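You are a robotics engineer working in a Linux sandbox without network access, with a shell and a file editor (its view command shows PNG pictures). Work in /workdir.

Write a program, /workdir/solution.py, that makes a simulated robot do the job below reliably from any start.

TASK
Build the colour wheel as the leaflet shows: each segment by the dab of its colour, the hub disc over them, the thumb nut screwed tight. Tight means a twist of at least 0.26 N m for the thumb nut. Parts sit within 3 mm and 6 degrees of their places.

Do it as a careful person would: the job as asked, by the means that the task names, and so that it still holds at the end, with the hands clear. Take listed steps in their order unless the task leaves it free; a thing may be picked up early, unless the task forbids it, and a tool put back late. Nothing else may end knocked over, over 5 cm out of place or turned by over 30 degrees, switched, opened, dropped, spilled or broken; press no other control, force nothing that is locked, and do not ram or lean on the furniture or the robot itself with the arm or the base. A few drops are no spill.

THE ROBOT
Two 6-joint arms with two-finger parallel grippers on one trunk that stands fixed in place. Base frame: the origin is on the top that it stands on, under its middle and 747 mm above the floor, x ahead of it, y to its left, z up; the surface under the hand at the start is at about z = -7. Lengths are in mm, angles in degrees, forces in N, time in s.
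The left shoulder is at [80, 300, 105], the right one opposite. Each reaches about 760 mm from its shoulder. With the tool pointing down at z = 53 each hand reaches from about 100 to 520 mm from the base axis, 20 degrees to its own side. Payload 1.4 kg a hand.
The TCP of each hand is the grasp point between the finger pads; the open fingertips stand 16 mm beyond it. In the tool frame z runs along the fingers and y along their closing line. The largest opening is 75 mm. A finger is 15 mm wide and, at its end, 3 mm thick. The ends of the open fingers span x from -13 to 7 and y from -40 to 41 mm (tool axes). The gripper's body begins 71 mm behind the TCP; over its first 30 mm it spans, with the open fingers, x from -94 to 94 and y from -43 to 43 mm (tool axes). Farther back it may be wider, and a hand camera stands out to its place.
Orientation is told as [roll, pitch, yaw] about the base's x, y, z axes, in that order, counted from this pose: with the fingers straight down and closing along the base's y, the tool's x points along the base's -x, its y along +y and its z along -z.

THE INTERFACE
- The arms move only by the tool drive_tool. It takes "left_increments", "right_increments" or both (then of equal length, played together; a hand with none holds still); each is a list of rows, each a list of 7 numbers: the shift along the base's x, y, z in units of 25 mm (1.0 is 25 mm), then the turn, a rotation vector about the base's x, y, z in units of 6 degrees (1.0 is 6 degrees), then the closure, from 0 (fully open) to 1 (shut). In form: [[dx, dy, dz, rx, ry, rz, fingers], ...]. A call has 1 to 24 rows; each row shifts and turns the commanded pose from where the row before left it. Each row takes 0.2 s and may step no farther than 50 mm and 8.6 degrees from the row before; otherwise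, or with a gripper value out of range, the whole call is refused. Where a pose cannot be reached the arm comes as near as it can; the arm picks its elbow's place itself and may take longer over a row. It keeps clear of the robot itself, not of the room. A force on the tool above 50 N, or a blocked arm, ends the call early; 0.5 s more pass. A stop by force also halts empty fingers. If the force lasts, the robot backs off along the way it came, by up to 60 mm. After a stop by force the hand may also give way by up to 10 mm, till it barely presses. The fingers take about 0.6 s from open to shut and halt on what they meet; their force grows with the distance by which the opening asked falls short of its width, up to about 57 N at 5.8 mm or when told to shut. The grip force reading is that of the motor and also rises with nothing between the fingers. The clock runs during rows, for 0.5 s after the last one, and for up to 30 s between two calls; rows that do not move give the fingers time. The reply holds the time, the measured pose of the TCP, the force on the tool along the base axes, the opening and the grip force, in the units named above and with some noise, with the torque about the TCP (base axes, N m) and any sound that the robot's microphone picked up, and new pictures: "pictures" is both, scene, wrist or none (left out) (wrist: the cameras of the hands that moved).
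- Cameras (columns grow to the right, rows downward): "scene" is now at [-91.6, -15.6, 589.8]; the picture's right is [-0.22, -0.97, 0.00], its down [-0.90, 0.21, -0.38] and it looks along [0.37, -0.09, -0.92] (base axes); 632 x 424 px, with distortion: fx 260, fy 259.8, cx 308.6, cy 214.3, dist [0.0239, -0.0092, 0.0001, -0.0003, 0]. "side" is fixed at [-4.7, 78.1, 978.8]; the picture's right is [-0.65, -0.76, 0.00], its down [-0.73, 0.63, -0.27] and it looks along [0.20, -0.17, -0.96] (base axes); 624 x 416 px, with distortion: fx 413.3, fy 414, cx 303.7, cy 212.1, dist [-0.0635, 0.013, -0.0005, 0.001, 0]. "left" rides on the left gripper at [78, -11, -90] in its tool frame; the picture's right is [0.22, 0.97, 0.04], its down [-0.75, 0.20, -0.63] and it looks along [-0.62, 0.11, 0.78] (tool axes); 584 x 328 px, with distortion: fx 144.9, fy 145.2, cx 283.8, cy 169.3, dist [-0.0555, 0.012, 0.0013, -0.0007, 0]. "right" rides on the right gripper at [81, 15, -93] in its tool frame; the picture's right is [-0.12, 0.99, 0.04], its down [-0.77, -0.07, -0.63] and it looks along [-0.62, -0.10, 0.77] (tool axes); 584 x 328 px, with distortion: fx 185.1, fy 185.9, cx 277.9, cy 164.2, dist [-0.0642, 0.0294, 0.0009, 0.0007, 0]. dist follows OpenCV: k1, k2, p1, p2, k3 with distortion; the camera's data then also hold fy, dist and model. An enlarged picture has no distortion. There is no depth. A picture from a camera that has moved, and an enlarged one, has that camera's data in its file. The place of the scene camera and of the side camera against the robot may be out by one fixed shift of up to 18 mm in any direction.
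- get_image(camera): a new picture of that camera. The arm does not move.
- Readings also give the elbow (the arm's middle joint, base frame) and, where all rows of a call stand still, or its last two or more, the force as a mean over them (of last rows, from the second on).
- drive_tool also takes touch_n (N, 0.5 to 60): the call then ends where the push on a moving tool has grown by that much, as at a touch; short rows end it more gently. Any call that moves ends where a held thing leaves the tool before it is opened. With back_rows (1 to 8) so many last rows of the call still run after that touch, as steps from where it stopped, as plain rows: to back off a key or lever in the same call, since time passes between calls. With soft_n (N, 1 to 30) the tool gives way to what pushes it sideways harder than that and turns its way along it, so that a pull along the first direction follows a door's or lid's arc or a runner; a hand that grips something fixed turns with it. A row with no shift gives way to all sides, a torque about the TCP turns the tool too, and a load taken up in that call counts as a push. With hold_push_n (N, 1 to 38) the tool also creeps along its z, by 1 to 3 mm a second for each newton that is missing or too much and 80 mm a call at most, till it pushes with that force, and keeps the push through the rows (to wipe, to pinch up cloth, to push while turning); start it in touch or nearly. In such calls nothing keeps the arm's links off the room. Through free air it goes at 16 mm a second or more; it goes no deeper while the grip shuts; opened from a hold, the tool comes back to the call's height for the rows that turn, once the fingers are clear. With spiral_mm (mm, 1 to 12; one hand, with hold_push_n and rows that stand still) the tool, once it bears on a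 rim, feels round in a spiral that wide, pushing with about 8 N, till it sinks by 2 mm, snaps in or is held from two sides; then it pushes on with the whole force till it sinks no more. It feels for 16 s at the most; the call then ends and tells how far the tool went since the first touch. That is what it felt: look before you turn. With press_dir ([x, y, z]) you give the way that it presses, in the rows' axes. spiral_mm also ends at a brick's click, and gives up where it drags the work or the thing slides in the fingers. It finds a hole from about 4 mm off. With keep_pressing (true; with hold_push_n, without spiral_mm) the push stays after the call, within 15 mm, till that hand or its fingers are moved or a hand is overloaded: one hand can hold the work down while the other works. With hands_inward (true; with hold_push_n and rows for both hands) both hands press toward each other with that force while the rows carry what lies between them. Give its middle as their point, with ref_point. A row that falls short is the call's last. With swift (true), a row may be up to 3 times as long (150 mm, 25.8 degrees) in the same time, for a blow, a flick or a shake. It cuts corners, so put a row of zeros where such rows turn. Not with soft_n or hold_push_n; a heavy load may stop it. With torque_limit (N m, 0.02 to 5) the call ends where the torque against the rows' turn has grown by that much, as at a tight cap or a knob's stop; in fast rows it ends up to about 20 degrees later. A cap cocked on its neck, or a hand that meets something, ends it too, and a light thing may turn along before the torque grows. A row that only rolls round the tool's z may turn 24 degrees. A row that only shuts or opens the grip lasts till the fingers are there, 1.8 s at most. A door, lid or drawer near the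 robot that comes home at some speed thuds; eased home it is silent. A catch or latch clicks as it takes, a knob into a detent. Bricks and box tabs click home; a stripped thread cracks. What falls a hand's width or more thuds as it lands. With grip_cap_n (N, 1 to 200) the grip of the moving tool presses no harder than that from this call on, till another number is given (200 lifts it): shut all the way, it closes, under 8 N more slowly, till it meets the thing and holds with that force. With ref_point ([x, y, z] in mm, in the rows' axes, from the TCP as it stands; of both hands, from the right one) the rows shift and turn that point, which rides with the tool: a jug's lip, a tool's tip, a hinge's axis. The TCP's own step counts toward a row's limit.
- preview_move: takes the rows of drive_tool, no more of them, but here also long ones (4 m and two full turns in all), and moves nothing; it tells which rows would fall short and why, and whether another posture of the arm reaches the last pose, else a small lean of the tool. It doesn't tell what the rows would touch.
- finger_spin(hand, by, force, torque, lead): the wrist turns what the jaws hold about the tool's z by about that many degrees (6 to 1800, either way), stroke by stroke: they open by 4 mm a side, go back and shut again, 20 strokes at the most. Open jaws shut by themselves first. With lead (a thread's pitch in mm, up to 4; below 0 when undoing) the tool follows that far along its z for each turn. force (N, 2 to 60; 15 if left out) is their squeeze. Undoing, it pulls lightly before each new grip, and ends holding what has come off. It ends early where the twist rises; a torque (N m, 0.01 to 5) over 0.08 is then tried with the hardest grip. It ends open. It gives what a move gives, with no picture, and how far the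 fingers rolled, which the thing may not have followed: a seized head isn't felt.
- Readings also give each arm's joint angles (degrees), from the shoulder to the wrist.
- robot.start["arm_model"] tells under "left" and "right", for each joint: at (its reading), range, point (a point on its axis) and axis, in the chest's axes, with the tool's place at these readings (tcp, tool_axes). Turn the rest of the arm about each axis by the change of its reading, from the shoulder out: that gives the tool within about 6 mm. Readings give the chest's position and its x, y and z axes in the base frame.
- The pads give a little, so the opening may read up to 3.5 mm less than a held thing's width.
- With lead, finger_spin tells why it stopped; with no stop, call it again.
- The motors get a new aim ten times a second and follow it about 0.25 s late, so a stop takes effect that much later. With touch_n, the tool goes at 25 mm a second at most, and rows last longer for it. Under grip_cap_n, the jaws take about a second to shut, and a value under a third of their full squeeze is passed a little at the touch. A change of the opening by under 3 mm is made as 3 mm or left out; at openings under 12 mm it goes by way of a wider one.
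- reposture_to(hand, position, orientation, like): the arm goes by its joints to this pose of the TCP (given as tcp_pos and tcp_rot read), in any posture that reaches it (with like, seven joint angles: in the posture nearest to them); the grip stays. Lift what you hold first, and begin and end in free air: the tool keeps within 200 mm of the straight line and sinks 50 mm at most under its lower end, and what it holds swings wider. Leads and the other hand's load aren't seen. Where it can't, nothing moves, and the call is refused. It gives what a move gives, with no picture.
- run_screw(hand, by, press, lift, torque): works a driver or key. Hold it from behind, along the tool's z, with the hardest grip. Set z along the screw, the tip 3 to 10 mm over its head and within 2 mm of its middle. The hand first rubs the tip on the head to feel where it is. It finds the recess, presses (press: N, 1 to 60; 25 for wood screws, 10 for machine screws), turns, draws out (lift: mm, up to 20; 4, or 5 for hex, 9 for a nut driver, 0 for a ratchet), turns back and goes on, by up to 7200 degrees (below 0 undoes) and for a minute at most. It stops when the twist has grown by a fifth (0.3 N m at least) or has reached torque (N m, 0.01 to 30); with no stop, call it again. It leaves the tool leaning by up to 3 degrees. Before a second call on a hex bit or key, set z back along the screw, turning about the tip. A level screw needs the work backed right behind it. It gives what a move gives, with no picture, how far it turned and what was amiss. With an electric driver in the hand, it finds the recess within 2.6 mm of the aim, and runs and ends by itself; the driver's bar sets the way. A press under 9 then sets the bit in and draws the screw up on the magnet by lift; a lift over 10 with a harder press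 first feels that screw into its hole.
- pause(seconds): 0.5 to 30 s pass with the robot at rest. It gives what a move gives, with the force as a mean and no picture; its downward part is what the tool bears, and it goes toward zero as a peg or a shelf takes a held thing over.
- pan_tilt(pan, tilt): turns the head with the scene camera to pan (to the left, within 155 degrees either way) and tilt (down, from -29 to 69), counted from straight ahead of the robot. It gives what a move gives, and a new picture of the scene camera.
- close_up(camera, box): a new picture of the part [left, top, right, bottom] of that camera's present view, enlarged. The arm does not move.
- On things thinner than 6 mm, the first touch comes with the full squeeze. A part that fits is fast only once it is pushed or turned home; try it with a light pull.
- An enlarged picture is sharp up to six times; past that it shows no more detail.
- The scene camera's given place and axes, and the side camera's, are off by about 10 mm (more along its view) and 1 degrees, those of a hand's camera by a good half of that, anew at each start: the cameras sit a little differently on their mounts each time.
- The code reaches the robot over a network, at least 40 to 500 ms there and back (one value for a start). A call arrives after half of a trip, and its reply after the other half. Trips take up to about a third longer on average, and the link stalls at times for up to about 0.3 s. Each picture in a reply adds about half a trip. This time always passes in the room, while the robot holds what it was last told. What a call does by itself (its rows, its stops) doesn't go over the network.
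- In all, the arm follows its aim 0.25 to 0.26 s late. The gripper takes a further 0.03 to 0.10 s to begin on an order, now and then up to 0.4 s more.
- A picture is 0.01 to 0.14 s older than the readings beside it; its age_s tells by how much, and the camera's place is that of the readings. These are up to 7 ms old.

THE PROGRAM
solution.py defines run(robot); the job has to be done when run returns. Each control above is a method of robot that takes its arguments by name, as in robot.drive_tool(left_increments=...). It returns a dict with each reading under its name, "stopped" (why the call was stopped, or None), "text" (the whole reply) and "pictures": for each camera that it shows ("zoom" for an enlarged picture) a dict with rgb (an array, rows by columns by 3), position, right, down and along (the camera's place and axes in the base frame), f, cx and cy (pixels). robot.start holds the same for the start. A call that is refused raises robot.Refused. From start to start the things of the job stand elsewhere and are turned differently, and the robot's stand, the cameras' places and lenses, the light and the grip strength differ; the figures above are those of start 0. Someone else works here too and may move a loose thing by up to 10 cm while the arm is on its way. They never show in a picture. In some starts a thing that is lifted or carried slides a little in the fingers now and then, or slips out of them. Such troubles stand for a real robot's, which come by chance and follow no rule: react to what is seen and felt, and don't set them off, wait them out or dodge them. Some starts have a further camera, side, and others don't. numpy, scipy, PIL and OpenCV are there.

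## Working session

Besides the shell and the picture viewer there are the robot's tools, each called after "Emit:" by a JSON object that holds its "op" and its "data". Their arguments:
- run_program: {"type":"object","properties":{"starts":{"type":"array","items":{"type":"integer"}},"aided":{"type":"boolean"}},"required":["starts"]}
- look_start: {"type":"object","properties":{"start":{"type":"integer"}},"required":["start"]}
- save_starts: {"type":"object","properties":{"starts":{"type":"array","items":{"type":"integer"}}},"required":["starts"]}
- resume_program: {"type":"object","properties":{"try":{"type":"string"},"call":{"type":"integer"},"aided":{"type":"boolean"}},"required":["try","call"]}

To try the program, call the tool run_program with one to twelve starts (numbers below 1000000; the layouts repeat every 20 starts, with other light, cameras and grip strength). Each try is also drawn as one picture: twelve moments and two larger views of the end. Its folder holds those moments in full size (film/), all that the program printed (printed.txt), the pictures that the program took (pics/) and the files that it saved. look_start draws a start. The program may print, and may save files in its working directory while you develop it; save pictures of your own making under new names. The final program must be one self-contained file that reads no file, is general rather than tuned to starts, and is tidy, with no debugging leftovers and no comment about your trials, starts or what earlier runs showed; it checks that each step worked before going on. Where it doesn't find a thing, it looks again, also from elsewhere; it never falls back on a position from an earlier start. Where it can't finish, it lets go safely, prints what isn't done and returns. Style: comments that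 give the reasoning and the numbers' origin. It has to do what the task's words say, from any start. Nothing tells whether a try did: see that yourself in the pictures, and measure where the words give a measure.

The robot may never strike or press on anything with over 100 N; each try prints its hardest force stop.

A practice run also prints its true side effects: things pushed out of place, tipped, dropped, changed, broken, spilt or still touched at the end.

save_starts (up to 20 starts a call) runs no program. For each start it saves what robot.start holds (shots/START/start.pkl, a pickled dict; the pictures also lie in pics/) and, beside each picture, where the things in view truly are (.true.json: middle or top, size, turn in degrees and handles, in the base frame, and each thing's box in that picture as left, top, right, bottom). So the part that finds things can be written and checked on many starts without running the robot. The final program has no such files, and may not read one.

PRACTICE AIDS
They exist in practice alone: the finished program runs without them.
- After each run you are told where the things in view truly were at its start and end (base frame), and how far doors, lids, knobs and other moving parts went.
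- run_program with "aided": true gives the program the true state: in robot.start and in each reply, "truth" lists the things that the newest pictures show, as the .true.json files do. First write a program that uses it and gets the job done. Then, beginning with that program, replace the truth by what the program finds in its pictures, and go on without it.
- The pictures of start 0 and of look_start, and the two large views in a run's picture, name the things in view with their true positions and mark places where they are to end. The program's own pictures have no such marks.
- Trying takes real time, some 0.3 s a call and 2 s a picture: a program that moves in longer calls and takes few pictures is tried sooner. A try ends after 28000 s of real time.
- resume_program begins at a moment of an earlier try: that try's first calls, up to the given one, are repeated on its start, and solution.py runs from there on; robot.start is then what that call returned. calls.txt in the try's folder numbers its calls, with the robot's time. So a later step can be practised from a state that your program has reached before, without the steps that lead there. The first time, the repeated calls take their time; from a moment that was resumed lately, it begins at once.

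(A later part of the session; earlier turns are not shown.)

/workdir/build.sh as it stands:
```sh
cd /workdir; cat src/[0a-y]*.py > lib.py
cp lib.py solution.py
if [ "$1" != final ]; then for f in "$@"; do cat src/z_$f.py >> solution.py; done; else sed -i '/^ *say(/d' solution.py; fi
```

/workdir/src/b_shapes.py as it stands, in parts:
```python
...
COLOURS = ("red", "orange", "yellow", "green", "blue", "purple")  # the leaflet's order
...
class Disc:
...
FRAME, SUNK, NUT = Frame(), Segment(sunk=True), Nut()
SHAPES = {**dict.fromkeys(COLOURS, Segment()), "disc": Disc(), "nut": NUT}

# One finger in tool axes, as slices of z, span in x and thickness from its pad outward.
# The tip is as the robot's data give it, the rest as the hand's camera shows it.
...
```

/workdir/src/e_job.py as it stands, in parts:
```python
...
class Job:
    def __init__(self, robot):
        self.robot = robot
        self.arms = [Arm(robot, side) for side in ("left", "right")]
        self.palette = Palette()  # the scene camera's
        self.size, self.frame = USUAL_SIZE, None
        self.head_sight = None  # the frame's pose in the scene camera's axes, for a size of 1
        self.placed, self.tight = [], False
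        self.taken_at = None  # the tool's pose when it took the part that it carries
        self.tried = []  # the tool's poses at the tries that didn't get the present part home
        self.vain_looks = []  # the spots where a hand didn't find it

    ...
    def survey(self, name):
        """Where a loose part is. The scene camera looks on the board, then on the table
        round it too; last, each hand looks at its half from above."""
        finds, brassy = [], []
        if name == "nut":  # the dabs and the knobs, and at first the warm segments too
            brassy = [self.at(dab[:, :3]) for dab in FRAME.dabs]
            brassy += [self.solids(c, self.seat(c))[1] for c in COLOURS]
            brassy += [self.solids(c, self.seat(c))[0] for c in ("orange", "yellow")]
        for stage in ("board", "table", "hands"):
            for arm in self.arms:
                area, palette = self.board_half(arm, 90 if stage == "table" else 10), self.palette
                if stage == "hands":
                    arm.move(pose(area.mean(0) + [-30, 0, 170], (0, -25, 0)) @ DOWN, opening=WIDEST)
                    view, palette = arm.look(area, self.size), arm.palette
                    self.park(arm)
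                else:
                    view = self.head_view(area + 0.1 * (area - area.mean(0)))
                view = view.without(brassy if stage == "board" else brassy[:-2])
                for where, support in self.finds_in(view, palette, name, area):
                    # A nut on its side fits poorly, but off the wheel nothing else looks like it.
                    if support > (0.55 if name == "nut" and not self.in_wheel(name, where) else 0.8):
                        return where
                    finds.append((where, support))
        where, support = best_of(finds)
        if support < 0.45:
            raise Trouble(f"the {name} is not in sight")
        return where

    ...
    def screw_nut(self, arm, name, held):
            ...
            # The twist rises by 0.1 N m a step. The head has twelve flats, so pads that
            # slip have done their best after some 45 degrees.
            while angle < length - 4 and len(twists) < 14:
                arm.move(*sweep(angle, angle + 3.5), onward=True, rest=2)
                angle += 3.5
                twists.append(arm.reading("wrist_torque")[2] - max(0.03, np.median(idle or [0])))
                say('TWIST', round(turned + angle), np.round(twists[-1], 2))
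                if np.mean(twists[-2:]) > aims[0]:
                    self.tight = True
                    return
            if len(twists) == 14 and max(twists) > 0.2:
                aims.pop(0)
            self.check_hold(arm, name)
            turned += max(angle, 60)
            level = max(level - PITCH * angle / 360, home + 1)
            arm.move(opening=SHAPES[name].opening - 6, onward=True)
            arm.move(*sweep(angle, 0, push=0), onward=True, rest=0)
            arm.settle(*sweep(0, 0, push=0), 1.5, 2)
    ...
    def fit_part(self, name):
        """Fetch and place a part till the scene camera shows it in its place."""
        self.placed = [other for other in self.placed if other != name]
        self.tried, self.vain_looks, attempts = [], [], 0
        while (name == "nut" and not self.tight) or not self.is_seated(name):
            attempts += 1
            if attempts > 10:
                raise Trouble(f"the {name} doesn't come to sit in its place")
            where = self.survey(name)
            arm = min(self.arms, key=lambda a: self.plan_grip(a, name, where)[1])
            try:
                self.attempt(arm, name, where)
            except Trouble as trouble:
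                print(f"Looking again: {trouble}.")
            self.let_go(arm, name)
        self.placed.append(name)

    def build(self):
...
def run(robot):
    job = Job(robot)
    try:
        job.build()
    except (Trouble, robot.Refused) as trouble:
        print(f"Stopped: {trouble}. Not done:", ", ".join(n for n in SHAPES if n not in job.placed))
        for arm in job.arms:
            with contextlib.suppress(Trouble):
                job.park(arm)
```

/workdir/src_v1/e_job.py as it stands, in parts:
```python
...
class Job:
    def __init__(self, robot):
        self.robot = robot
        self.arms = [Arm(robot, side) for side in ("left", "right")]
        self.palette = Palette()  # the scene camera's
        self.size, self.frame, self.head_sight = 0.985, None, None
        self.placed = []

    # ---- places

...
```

Emit:
{"op": "run_program", "data": {"starts": [1000,1101,1202,1303,1404,1505,1606,1707,1808,1909,2010,2111]}}

```text
start 1000: the program ran to its end; ended at 494 s after 313 calls; force stops 0; side effects: none; picture: runs/024_start1000/film.png
truly, at the start (base frame, mm): red segment middle [231.0, 219.0, 28.0], turned -137.0 degrees; orange segment middle [205.0, -246.0, 28.0], turned 78.0 degrees; yellow segment middle [295.0, 146.0, 28.0], turned -172.0 degrees; green segment middle [192.0, 118.0, 28.0], turned 90.0 degrees; blue segment middle [240.0, -341.0, 28.0], turned 9.0 degrees; purple segment middle [335.0, -204.0, 28.0], turned 84.0 degrees; hub disc middle [332.0, 210.0, 24.0], turned -104.0 degrees; thumb nut middle [373.0, -279.0, 23.0], turned 117.0 degrees; colour wheel leaflet middle [549.0, -89.0, 116.0], turned -82.0 degrees; colour wheel work board middle [267.0, -52.0, 10.0], turned -86.0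 degrees; colour wheel frame middle [238.0, -54.0, 38.0], turned -86.0 degrees; round wax brush middle [37.0, -496.0, 72.0], turned 108.0 degrees
truly, at the end (base frame, mm): red segment middle [285.0, -52.0, 45.0], turned -87.0 degrees; orange segment middle [263.0, -93.0, 45.0], turned -147.0 degrees; yellow segment middle [217.0, -95.0, 45.0], turned 153.0 degrees; green segment middle [192.0, -56.0, 45.0], turned 93.0 degrees; blue segment middle [214.0, -15.0, 45.0], turned 33.0 degrees; purple segment middle [259.0, -12.0, 45.0], turned -27.0 degrees; hub disc middle [238.0, -54.0, 47.0], turned -145.0 degrees; thumb nut middle [238.0, -54.0, 61.0], turned 22.0 degrees; round wax brush middle [37.0, -496.0, 72.0], turned 108.0 degrees; colour wheel frame middle [238.0, -54.0, 38.0], turned -87.0 degrees; colour wheel work board middle [267.0, -52.0, 10.0], turned -86.0 degrees; colour wheel leaflet middle [549.0, -89.0, 116.0], turned -82.0 degrees
Looking again: the red is not where it seemed to be.

start 1101: the program ran to its end; ended at 514 s after 325 calls; force stops 0; side effects: none; picture: runs/024_start1101/film.png
truly, at the start (base frame, mm): red segment middle [330.0, 199.0, 31.0], turned -140.0 degrees; orange segment middle [358.0, -269.0, 31.0], turned 95.0 degrees; yellow segment middle [257.0, -347.0, 31.0], turned -107.0 degrees; green segment middle [390.0, 95.0, 31.0], turned -130.0 degrees; blue segment middle [250.0, 126.0, 31.0], turned 150.0 degrees; purple segment middle [256.0, -246.0, 31.0], turned -20.0 degrees; hub disc middle [440.0, 173.0, 27.0], turned -154.0 degrees; thumb nut middle [404.0, -350.0, 26.0], turned 177.0 degrees; colour wheel work board middle [338.0, -80.0, 13.0], turned -94.0 degrees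; colour wheel frame middle [309.0, -78.0, 41.0], turned -94.0 degrees; round wax brush middle [645.0, -452.0, 75.0], turned -39.0 degrees; colour wheel leaflet middle [619.0, -93.0, 126.0], turned -99.0 degrees
truly, at the end (base frame, mm): red segment middle [355.0, -82.0, 48.0], turned -95.0 degrees; orange segment middle [328.0, -121.0, 48.0], turned -155.0 degrees; yellow segment middle [281.0, -116.0, 48.0], turned 145.0 degrees; green segment middle [261.0, -73.0, 48.0], turned 85.0 degrees; blue segment middle [288.0, -35.0, 48.0], turned 25.0 degrees; purple segment middle [335.0, -39.0, 48.0], turned -35.0 degrees; hub disc middle [307.0, -77.0, 50.0], turned 28.0 degrees; thumb nut middle [308.0, -77.0, 64.0], turned 76.0 degrees; colour wheel frame middle [308.0, -77.0, 41.0], turned -95.0 degrees; colour wheel work board middle [338.0, -80.0, 13.0], turned -94.0 degrees; round wax brush middle [645.0, -452.0, 75.0], turned -39.0 degrees

start 1202: the program ran to its end; ended at 508 s after 315 calls; force stops 0; side effects: none; picture: runs/024_start1202/film.png
truly, at the start (base frame, mm): red segment middle [319.0, 314.0, 34.0], turned 178.0 degrees; orange segment middle [256.0, 233.0, 34.0], turned -37.0 degrees; yellow segment middle [259.0, -115.0, 34.0], turned -142.0 degrees; green segment middle [302.0, -226.0, 34.0], turned 75.0 degrees; blue segment middle [338.0, -145.0, 34.0], turned -170.0 degrees; purple segment middle [372.0, 194.0, 34.0], turned 104.0 degrees; hub disc middle [428.0, 287.0, 30.0], turned -122.0 degrees; thumb nut middle [394.0, -205.0, 29.0], turned -86.0 degrees; white paint pot middle [483.0, 487.0, 65.0], turned 178.0 degrees; colour wheel work board middle [337.0, 39.0, 16.0], turned -92.0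 degrees; colour wheel frame middle [309.0, 40.0, 44.0], turned -92.0 degrees; colour wheel leaflet middle [622.0, 107.0, 128.0], turned -94.0 degrees; teal t-shirt middle [564.0, -641.0, 36.0], its own corners (two of the hem, then the upper outer ends) [[485.0, -642.0, 6.0], [557.0, -637.0, 6.0], [609.0, -741.0, 5.0], [512.0, -562.0, 5.0]], the middle of its top edge [647.0, -667.0, 9.0], 20% lying open; wash basket middle [561.0, -650.0, 41.0], turned -92.0 degrees
truly, at the end (base frame, mm): red segment middle [354.0, 37.0, 51.0], turned -93.0 degrees; orange segment middle [329.0, 0.0, 51.0], turned -153.0 degrees; yellow segment middle [284.0, 3.0, 51.0], turned 147.0 degrees; green segment middle [263.0, 43.0, 51.0], turned 86.0 degrees; blue segment middle [289.0, 80.0, 51.0], turned 27.0 degrees; purple segment middle [334.0, 78.0, 51.0], turned -33.0 degrees; hub disc middle [309.0, 41.0, 52.0], turned -163.0 degrees; thumb nut middle [309.0, 40.0, 66.0], turned -171.0 degrees; white paint pot middle [483.0, 487.0, 65.0], turned 178.0 degrees; colour wheel frame middle [309.0, 40.0, 44.0], turned -93.0 degrees; colour wheel work board middle [337.0, 39.0, 16.0], turned -92.0 degrees; folded teal t-shirt middle [134.0, -693.0, 31.0], turned -91.0 degrees; folded teal t-shirt middle [144.0, -689.0, 9.0], turned -94.0 degrees

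start 1303: the program ran to its end; ended at 541 s after 304 calls; force stops 0; side effects: none; picture: runs/024_start1303/film.png
truly, at the start (base frame, mm): red segment middle [329.0, -270.0, 32.0], turned -128.0 degrees; orange segment middle [307.0, 210.0, 32.0], turned 3.0 degrees; yellow segment middle [373.0, 147.0, 32.0], turned 92.0 degrees; green segment middle [293.0, -201.0, 32.0], turned 38.0 degrees; blue segment middle [237.0, 150.0, 32.0], turned -16.0 degrees; purple segment middle [381.0, -191.0, 32.0], turned -129.0 degrees; hub disc middle [407.0, 221.0, 29.0], turned -89.0 degrees; thumb nut middle [430.0, -258.0, 28.0], turned -45.0 degrees; colour wheel frame middle [316.0, -33.0, 42.0], turned -86.0 degrees; colour wheel work board middle [344.0, -31.0, 15.0], turned -86.0 degrees; colour wheel leaflet middle [612.0, 41.0, 128.0], turned -82.0 degrees
truly, at the end (base frame, mm): red segment middle [361.0, -31.0, 49.0], turned -88.0 degrees; orange segment middle [340.0, -71.0, 49.0], turned -147.0 degrees; yellow segment middle [296.0, -72.0, 49.0], turned 153.0 degrees; green segment middle [272.0, -35.0, 49.0], turned 93.0 degrees; blue segment middle [292.0, 5.0, 49.0], turned 33.0 degrees; purple segment middle [337.0, 7.0, 49.0], turned -28.0 degrees; hub disc middle [316.0, -33.0, 51.0], turned -54.0 degrees; thumb nut middle [316.0, -33.0, 65.0], turned 172.0 degrees; colour wheel frame middle [316.0, -33.0, 42.0], turned -87.0 degrees; colour wheel work board middle [344.0, -31.0, 15.0], turned -86.0 degrees
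Looking again: the yellow is not where it seemed to be.

start 1404: the program ran to its end; ended at 617 s after 330 calls; force stops 0; side effects: none; picture: runs/024_start1404/film.png
truly, at the start (base frame, mm): red segment middle [275.0, 115.0, 27.0], turned 98.0 degrees; orange segment middle [386.0, 102.0, 27.0], turned -58.0 degrees; yellow segment middle [354.0, -235.0, 27.0], turned -46.0 degrees; green segment middle [279.0, -249.0, 27.0], turned 64.0 degrees; blue segment middle [313.0, 240.0, 27.0], turned -136.0 degrees; purple segment middle [332.0, -326.0, 27.0], turned -119.0 degrees; hub disc middle [440.0, 208.0, 24.0], turned -129.0 degrees; thumb nut middle [447.0, -294.0, 22.0], turned -38.0 degrees; colour wheel frame middle [326.0, -57.0, 38.0], turned -90.0 degrees; colour wheel work board middle [356.0, -57.0, 9.0], turned -90.0 degrees; water cup middle [115.0, -483.0, 43.0], turned -133.0 degrees; colour wheel leaflet middle [635.0, -22.0, 120.0], turned -85.0 degrees
truly, at the end (base frame, mm): red segment middle [374.0, -58.0, 45.0], turned -91.0 degrees; orange segment middle [350.0, -99.0, 45.0], turned -151.0 degrees; yellow segment middle [302.0, -97.0, 45.0], turned 149.0 degrees; green segment middle [278.0, -56.0, 45.0], turned 89.0 degrees; blue segment middle [303.0, -15.0, 45.0], turned 29.0 degrees; purple segment middle [351.0, -16.0, 45.0], turned -31.0 degrees; hub disc middle [326.0, -57.0, 47.0], turned -171.0 degrees; thumb nut middle [326.0, -57.0, 62.0], turned 88.0 degrees; water cup middle [115.0, -483.0, 43.0], turned -133.0 degrees; colour wheel frame middle [326.0, -57.0, 38.0], turned -91.0 degrees; colour wheel work board middle [356.0, -57.0, 9.0], turned -90.0 degrees

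start 1505: the program ran to its end; ended at 573 s after 313 calls; force stops 0; side effects: none; picture: runs/024_start1505/film.png
truly, at the start (base frame, mm): red segment middle [227.0, 201.0, 30.0], turned -107.0 degrees; orange segment middle [359.0, 160.0, 30.0], turned -116.0 degrees; yellow segment middle [259.0, 279.0, 30.0], turned -161.0 degrees; green segment middle [359.0, -133.0, 30.0], turned -133.0 degrees; blue segment middle [313.0, -231.0, 30.0], turned 122.0 degrees; purple segment middle [239.0, -159.0, 30.0], turned -44.0 degrees; hub disc middle [389.0, 258.0, 27.0], turned -87.0 degrees; thumb nut middle [398.0, -205.0, 25.0], turned -137.0 degrees; water cup middle [667.0, 349.0, 48.0], turned 96.0 degrees; colour wheel work board middle [321.0, 9.0, 13.0], turned -87.0 degrees; colour wheel frame middle [293.0, 8.0, 40.0], turned -87.0 degrees; colour wheel leaflet middle [603.0, 31.0, 123.0], turned -97.0 degrees; teal t-shirt middle [603.0, -650.0, 34.0], its own corners (two of the hem, then the upper outer ends) [[525.0, -658.0, 3.0], [596.0, -647.0, 3.0], [657.0, -746.0, 3.0], [545.0, -576.0, 3.0]], the middle of its top edge [688.0, -669.0, 7.0], 20% lying open; wash basket middle [601.0, -660.0, 40.0], turned -87.0 degrees
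truly, at the end (base frame, mm): red segment middle [338.0, 8.0, 47.0], turned -89.0 degrees; orange segment middle [317.0, -30.0, 47.0], turned -148.0 degrees; yellow segment middle [272.0, -32.0, 47.0], turned 152.0 degrees; green segment middle [248.0, 6.0, 47.0], turned 91.0 degrees; blue segment middle [270.0, 45.0, 47.0], turned 31.0 degrees; purple segment middle [314.0, 46.0, 47.0], turned -28.0 degrees; hub disc middle [293.0, 8.0, 49.0], turned -126.0 degrees; thumb nut middle [293.0, 8.0, 62.0], turned -68.0 degrees; colour wheel frame middle [293.0, 8.0, 40.0], turned -89.0 degrees; colour wheel work board middle [321.0, 9.0, 13.0], turned -87.0 degrees

start 1606: the program ran to its end; ended at 646 s after 304 calls; force stops 0; side effects: none; picture: runs/024_start1606/film.png
truly, at the start (base frame, mm): red segment middle [371.0, 103.0, 26.0], turned -180.0 degrees; orange segment middle [201.0, -189.0, 26.0], turned 180.0 degrees; yellow segment middle [299.0, -223.0, 26.0], turned 91.0 degrees; green segment middle [300.0, 221.0, 26.0], turned -95.0 degrees; blue segment middle [235.0, 122.0, 26.0], turned 23.0 degrees; purple segment middle [203.0, -282.0, 26.0], turned -115.0 degrees; hub disc middle [402.0, 196.0, 23.0], turned 146.0 degrees; thumb nut middle [331.0, -301.0, 22.0], turned -133.0 degrees; colour wheel leaflet middle [568.0, -159.0, 120.0], turned -99.0 degrees; round wax brush middle [645.0, 161.0, 72.0], turned -18.0 degrees; colour wheel work board middle [293.0, -42.0, 9.0], turned -97.0 degrees; colour wheel frame middle [265.0, -38.0, 36.0], turned -97.0 degrees
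truly, at the end (base frame, mm): red segment middle [309.0, -45.0, 43.0], turned -98.0 degrees; orange segment middle [282.0, -80.0, 43.0], turned -158.0 degrees; yellow segment middle [237.0, -74.0, 43.0], turned 142.0 degrees; green segment middle [221.0, -32.0, 43.0], turned 82.0 degrees; blue segment middle [248.0, 4.0, 43.0], turned 22.0 degrees; purple segment middle [293.0, -3.0, 43.0], turned -38.0 degrees; hub disc middle [265.0, -38.0, 45.0], turned 106.0 degrees; thumb nut middle [265.0, -38.0, 59.0], turned 143.0 degrees; colour wheel frame middle [265.0, -38.0, 36.0], turned -98.0 degrees; colour wheel work board middle [293.0, -42.0, 9.0], turned -97.0 degrees; colour wheel leaflet middle [568.0, -159.0, 120.0], turned -99.0 degrees

start 1707: the program ran to its end; ended at 580 s after 320 calls; force stops 0; side effects: none; picture: runs/024_start1707/film.png
truly, at the start (base frame, mm): red segment middle [239.0, -154.0, 30.0], turned 93.0 degrees; orange segment middle [372.0, -166.0, 30.0], turned -167.0 degrees; yellow segment middle [361.0, 195.0, 30.0], turned 141.0 degrees; green segment middle [225.0, 205.0, 30.0], turned 177.0 degrees; blue segment middle [245.0, 286.0, 30.0], turned -6.0 degrees; purple segment middle [282.0, -266.0, 30.0], turned -67.0 degrees; hub disc middle [381.0, 287.0, 26.0], turned -39.0 degrees; thumb nut middle [423.0, -219.0, 25.0], turned 13.0 degrees; colour wheel work board middle [315.0, 23.0, 12.0], turned -86.0 degrees; colour wheel frame middle [286.0, 21.0, 40.0], turned -86.0 degrees; colour wheel leaflet middle [597.0, 48.0, 118.0], turned -93.0 degrees; round wax brush middle [108.0, 497.0, 74.0], turned 127.0 degrees; teal t-shirt middle [611.0, -629.0, 32.0], its own corners (two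 of the hem, then the upper outer ends) [[533.0, -639.0, 1.0], [604.0, -626.0, 1.0], [667.0, -725.0, 1.0], [552.0, -556.0, 1.0]], the middle of its top edge [697.0, -647.0, 5.0], 20% lying open; wash basket middle [609.0, -639.0, 38.0], turned -86.0 degrees
truly, at the end (base frame, mm): red segment middle [333.0, 24.0, 47.0], turned -87.0 degrees; orange segment middle [311.0, -18.0, 47.0], turned -147.0 degrees; yellow segment middle [264.0, -20.0, 47.0], turned 153.0 degrees; green segment middle [238.0, 20.0, 47.0], turned 92.0 degrees; blue segment middle [260.0, 61.0, 47.0], turned 32.0 degrees; purple segment middle [307.0, 63.0, 47.0], turned -28.0 degrees; hub disc middle [285.0, 22.0, 49.0], turned -82.0 degrees; thumb nut middle [286.0, 21.0, 63.0], turned 58.0 degrees; round wax brush middle [108.0, 497.0, 74.0], turned 127.0 degrees; colour wheel frame middle [286.0, 21.0, 40.0], turned -87.0 degrees; colour wheel work board middle [315.0, 23.0, 12.0], turned -86.0 degrees; folded teal t-shirt middle [189.0, -726.0, 26.0], turned -85.0 degrees; folded teal t-shirt middle [198.0, -722.0, 5.0], turned -88.0 degrees

start 1808: the program ran to its end; ended at 483 s after 308 calls; force stops 0; side effects: none; picture: runs/024_start1808/film.png
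truly, at the start (base frame, mm): red segment middle [294.0, 300.0, 32.0], turned -56.0 degrees; orange segment middle [224.0, 238.0, 32.0], turned -89.0 degrees; yellow segment middle [356.0, 220.0, 32.0], turned 99.0 degrees; green segment middle [240.0, -235.0, 32.0], turned -39.0 degrees; blue segment middle [193.0, -102.0, 32.0], turned -153.0 degrees; purple segment middle [330.0, -145.0, 32.0], turned 69.0 degrees; hub disc middle [411.0, 286.0, 29.0], turned -158.0 degrees; thumb nut middle [324.0, -202.0, 27.0], turned 117.0 degrees; round wax brush middle [567.0, -340.0, 77.0], turned 141.0 degrees; teal paint pot middle [654.0, 348.0, 64.0], turned 91.0 degrees; colour wheel work board middle [302.0, 43.0, 14.0], turned -96.0 degrees; colour wheel frame middle [273.0, 46.0, 42.0], turned -96.0 degrees; colour wheel leaflet middle [576.0, 4.0, 123.0], turned -91.0 degrees; teal t-shirt middle [479.0, -651.0, 35.0], its own corners (two of the hem, then the upper outer ends) [[399.0, -647.0, 4.0], [472.0, -647.0, 4.0], [517.0, -755.0, 4.0], [433.0, -569.0, 4.0]], the middle of its top edge [559.0, -683.0, 8.0], 20% lying open; wash basket middle [475.0, -660.0, 42.0], turned -96.0 degrees
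truly, at the end (base frame, mm): red segment middle [318.0, 41.0, 49.0], turned -98.0 degrees; orange segment middle [290.0, 4.0, 49.0], turned -158.0 degrees; yellow segment middle [245.0, 10.0, 49.0], turned 142.0 degrees; green segment middle [228.0, 52.0, 49.0], turned 82.0 degrees; blue segment middle [256.0, 88.0, 49.0], turned 22.0 degrees; purple segment middle [301.0, 83.0, 49.0], turned -38.0 degrees; hub disc middle [273.0, 46.0, 51.0], turned -155.0 degrees; thumb nut middle [273.0, 46.0, 65.0], turned 39.0 degrees; round wax brush middle [567.0, -340.0, 77.0], turned 141.0 degrees; colour wheel frame middle [273.0, 46.0, 42.0], turned -98.0 degrees; colour wheel work board middle [302.0, 43.0, 14.0], turned -96.0 degrees; teal t-shirt middle [479.0, -651.0, 35.0], its own corners (two of the hem, then the upper outer ends) [[399.0, -647.0, 4.0], [472.0, -647.0, 4.0], [517.0, -755.0, 4.0], [433.0, -569.0, 4.0]], the middle of its top edge [559.0, -683.0, 8.0], 20% lying open; folded teal t-shirt middle [45.0, -673.0, 29.0], turned -95.0 degrees; teal paint pot middle [654.0, 348.0, 64.0], turned 91.0 degrees; folded teal t-shirt middle [56.0, -670.0, 8.0], turned -98.0 degrees; wash basket middle [475.0, -660.0, 42.0], turned -96.0 degrees
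Looking again: the green is not where it seemed to be.

start 1909: the program ran to its end; ended at 522 s after 308 calls; force stops 0; side effects: none; picture: runs/024_start1909/film.png
truly, at the start (base frame, mm): red segment middle [245.0, -95.0, 33.0], turned -124.0 degrees; orange segment middle [393.0, 214.0, 33.0], turned -13.0 degrees; yellow segment middle [294.0, -236.0, 33.0], turned 73.0 degrees; green segment middle [305.0, 340.0, 33.0], turned 112.0 degrees; blue segment middle [385.0, -121.0, 33.0], turned 50.0 degrees; purple segment middle [254.0, 214.0, 33.0], turned -139.0 degrees; hub disc middle [438.0, 303.0, 29.0], turned 60.0 degrees; thumb nut middle [411.0, -184.0, 28.0], turned 166.0 degrees; colour wheel frame middle [313.0, 52.0, 43.0], turned -93.0 degrees; colour wheel work board middle [342.0, 50.0, 15.0], turned -93.0 degrees; colour wheel leaflet middle [624.0, 79.0, 123.0], turned -99.0 degrees; teal t-shirt middle [558.0, -633.0, 35.0], its own corners (two of the hem, then the upper outer ends) [[479.0, -633.0, 4.0], [551.0, -629.0, 4.0], [602.0, -734.0, 4.0], [508.0, -553.0, 4.0]], the middle of its top edge [641.0, -660.0, 8.0], 20% lying open; wash basket middle [555.0, -642.0, 41.0], turned -93.0 degrees
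truly, at the end (base frame, mm): red segment middle [359.0, 49.0, 50.0], turned -94.0 degrees; orange segment middle [333.0, 11.0, 50.0], turned -154.0 degrees; yellow segment middle [286.0, 14.0, 50.0], turned 146.0 degrees; green segment middle [266.0, 56.0, 50.0], turned 86.0 degrees; blue segment middle [293.0, 94.0, 50.0], turned 26.0 degrees; purple segment middle [338.0, 90.0, 50.0], turned -34.0 degrees; hub disc middle [313.0, 53.0, 52.0], turned 14.0 degrees; thumb nut middle [313.0, 52.0, 66.0], turned 102.0 degrees; colour wheel frame middle [313.0, 52.0, 43.0], turned -94.0 degrees; colour wheel work board middle [342.0, 51.0, 15.0], turned -93.0 degrees; folded teal t-shirt middle [127.0, -679.0, 29.0], turned -92.0 degrees; folded teal t-shirt middle [137.0, -675.0, 8.0], turned -94.0 degrees

start 2010: the program ran to its end; ended at 679 s after 330 calls; force stops 0; side effects: none; picture: runs/024_start2010/film.png
truly, at the start (base frame, mm): red segment middle [266.0, 239.0, 31.0], turned -141.0 degrees; orange segment middle [340.0, 143.0, 31.0], turned -102.0 degrees; yellow segment middle [339.0, -194.0, 31.0], turned -137.0 degrees; green segment middle [203.0, -200.0, 31.0], turned -103.0 degrees; blue segment middle [244.0, -287.0, 31.0], turned 70.0 degrees; purple segment middle [218.0, 166.0, 31.0], turned 176.0 degrees; hub disc middle [382.0, 232.0, 28.0], turned -49.0 degrees; thumb nut middle [354.0, -291.0, 26.0], turned 127.0 degrees; white paint pot middle [597.0, -315.0, 62.0], turned 67.0 degrees; colour wheel work board middle [294.0, -18.0, 13.0], turned -92.0 degrees; colour wheel frame middle [265.0, -17.0, 41.0], turned -92.0 degrees; colour wheel leaflet middle [582.0, 27.0, 120.0], turned -88.0 degrees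; teal t-shirt middle [526.0, -696.0, 33.0], its own corners (two of the hem, then the upper outer ends) [[447.0, -698.0, 3.0], [520.0, -692.0, 3.0], [572.0, -796.0, 2.0], [474.0, -618.0, 2.0]], the middle of its top edge [609.0, -722.0, 6.0], 20% lying open; wash basket middle [523.0, -706.0, 38.0], turned -92.0 degrees
truly, at the end (base frame, mm): red segment middle [311.0, -19.0, 48.0], turned -93.0 degrees; orange segment middle [286.0, -58.0, 48.0], turned -153.0 degrees; yellow segment middle [240.0, -55.0, 48.0], turned 147.0 degrees; green segment middle [220.0, -15.0, 48.0], turned 87.0 degrees; blue segment middle [244.0, 24.0, 48.0], turned 27.0 degrees; purple segment middle [290.0, 21.0, 48.0], turned -33.0 degrees; hub disc middle [265.0, -17.0, 50.0], turned -91.0 degrees; thumb nut middle [265.0, -17.0, 64.0], turned -134.0 degrees; colour wheel frame middle [265.0, -17.0, 41.0], turned -93.0 degrees; colour wheel work board middle [294.0, -18.0, 13.0], turned -92.0 degrees; white paint pot middle [597.0, -315.0, 62.0], turned 67.0 degrees
Looking again: the purple is not where it seemed to be.

start 2111: the program ran to its end; ended at 480 s after 285 calls; force stops 0; side effects: none; picture: runs/024_start2111/film.png
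truly, at the start (base frame, mm): red segment middle [371.0, 180.0, 34.0], turned -155.0 degrees; orange segment middle [215.0, -184.0, 34.0], turned -178.0 degrees; yellow segment middle [293.0, 293.0, 34.0], turned -137.0 degrees; green segment middle [247.0, 183.0, 34.0], turned 91.0 degrees; blue segment middle [266.0, -265.0, 34.0], turned -10.0 degrees; purple segment middle [323.0, -186.0, 34.0], turned -108.0 degrees; hub disc middle [421.0, 254.0, 30.0], turned 8.0 degrees; thumb nut middle [383.0, -243.0, 29.0], turned -38.0 degrees; teal paint pot middle [300.0, -456.0, 64.0], turned -150.0 degrees; round wax brush middle [155.0, -466.0, 78.0], turned -19.0 degrees; colour wheel work board middle [318.0, -2.0, 15.0], turned -94.0 degrees; colour wheel frame middle [289.0, 0.0, 44.0], turned -94.0 degrees; colour wheel leaflet middle [614.0, 25.0, 121.0], turned -95.0 degrees; teal t-shirt middle [524.0, -689.0, 34.0], its own corners (two of the hem, then the upper outer ends) [[445.0, -688.0, 4.0], [517.0, -685.0, 4.0], [566.0, -791.0, 4.0], [475.0, -608.0, 4.0]], the middle of its top edge [606.0, -717.0, 8.0], 20% lying open; wash basket middle [520.0, -698.0, 37.0], turned -94.0 degrees
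truly, at the end (base frame, mm): red segment middle [336.0, -4.0, 52.0], turned -95.0 degrees; orange segment middle [308.0, -43.0, 52.0], turned -155.0 degrees; yellow segment middle [262.0, -38.0, 52.0], turned 145.0 degrees; green segment middle [241.0, 5.0, 52.0], turned 85.0 degrees; blue segment middle [269.0, 44.0, 52.0], turned 25.0 degrees; purple segment middle [316.0, 39.0, 52.0], turned -35.0 degrees; hub disc middle [288.0, 0.0, 53.0], turned -37.0 degrees; thumb nut middle [289.0, 0.0, 68.0], turned 71.0 degrees; teal paint pot middle [300.0, -456.0, 64.0], turned -150.0 degrees; round wax brush middle [155.0, -466.0, 78.0], turned -19.0 degrees; colour wheel frame middle [289.0, 0.0, 44.0], turned -95.0 degrees; colour wheel work board middle [318.0, -2.0, 15.0], turned -94.0 degrees
```

```bash
cd /workdir && ls runs/024_start2010; tail -12 runs/024_start2010/calls.txt | cut -c1-260; cat runs/024_*/printed.txt
```

```text
calls.txt
film
film.png
pics
printed.txt
solution.py
319 659.1 s drive_tool
320 660.5 s drive_tool
321 663.3 s drive_tool
322 664.9 s drive_tool
323 666.4 s drive_tool
324 668.0 s drive_tool
325 669.6 s drive_tool
326 671.2 s drive_tool
327 672.8 s drive_tool
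328 674.8 s drive_tool
329 678.3 s drive_tool
330 678.8 s close_up
Looking again: the red is not where it seemed to be.
Looking again: the yellow is not where it seemed to be.
Looking again: the green is not where it seemed to be.
Looking again: the purple is not where it seemed to be.
```

View /workdir/runs/024_start2010/film.png

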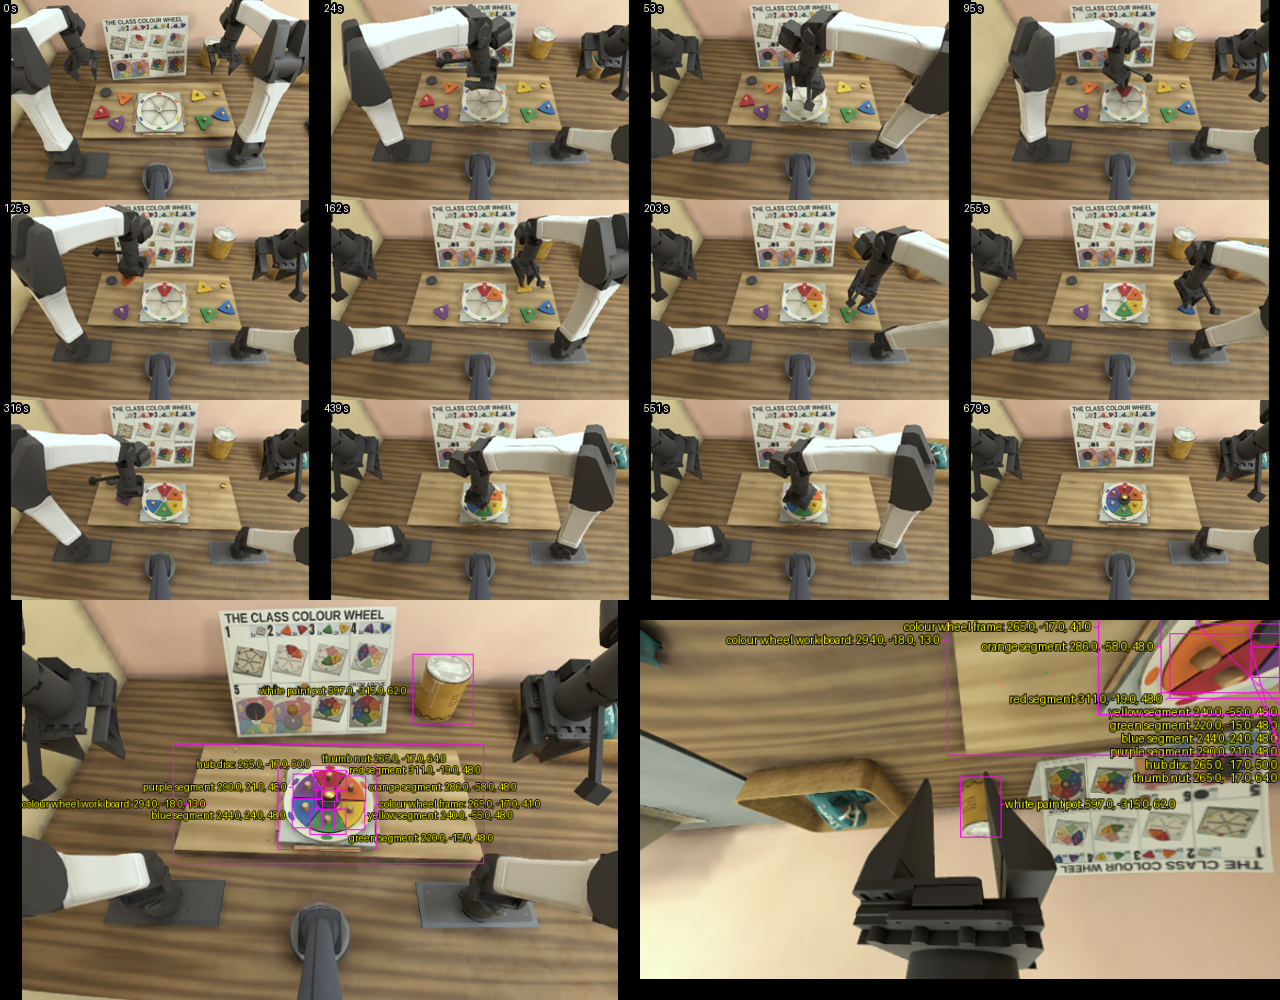

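```bash
cd /workdir && cp solution.py final_v1.txt && python - <<'E'
def sub(f,a,b):
    s=open('src/'+f).read(); assert s.count(a)==1,(f,a,s.count(a)); open('src/'+f,'w').write(s.replace(a,b))
sub('e_job.py','''        self.placed, self.tight = [], False
''','''        self.placed = []
        self.twist = None  # N m: what the nut has borne, once it is tight
''')
sub('e_job.py','''                    self.tight = True
''','''                    self.twist = np.mean(twists[-2:])
''')
sub('e_job.py','and not self.tight)','and self.twist is None)')
sub('e_job.py','''        job.build()
''','''        job.build()
        print(f"The wheel is built, with a twist of {job.twist:.2f} N m on the thumb nut.")
''')
sub('e_job.py','''        print(f"Stopped: {trouble}. Not done:", ", ".join(n for n in SHAPES if n not in job.placed))
''','''        missing = [label for name, label in LABELS.items() if name not in job.placed]
        print(f"Stopped: {trouble}. Not done: {', '.join(missing)}.")
''')
sub('b_shapes.py','''"disc": Disc(), "nut": NUT}
''','''"disc": Disc(), "nut": NUT}
LABELS = {**{c: f"{c} segment" for c in COLOURS}, "disc": "hub disc", "nut": "thumb nut"}
''')
s=open('src/e_job.py').read();open('src/e_job.py','w').write(s.replace('the {name}','the {LABELS[name]}'))
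E
sh build.sh final; awk 'length>110{print FILENAME":"FNR": "length}' solution.py; grep -n -E "self\.tight|say\(|LABELS" solution.py; python -c "import solution"; md5sum solution.py
```

```text
239:LABELS = {**{c: f"{c} segment" for c in COLOURS}, "disc": "hub disc", "nut": "thumb nut"}
1033:            raise Trouble(f"the {LABELS[name]} is not in sight")
1122:            raise Trouble(f"the {LABELS[name]} is not between the fingers")
1136:            raise Trouble(f"the {LABELS[name]} is not where it seemed to be")
1152:            raise Trouble(f"the fingers don't get to the {LABELS[name]}")
1221:            raise Trouble(f"the {LABELS[name]} is not to be made out in the hand")
1243:                raise Trouble(f"the {LABELS[name]} has turned too far in the fingers")
1259:        raise Trouble(f"the {LABELS[name]} doesn't go into its pocket")
1287:                raise Trouble(f"the {LABELS[name]} has turned too far in the fingers")
1296:        raise Trouble(f"the {LABELS[name]} doesn't go onto the stud")
1371:                raise Trouble(f"the {LABELS[name]} doesn't come to sit in its place")
1399:        missing = [label for name, label in LABELS.items() if name not in job.placed]
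57085c00caa8755cb3d822e6c7b84e08  solution.py
```

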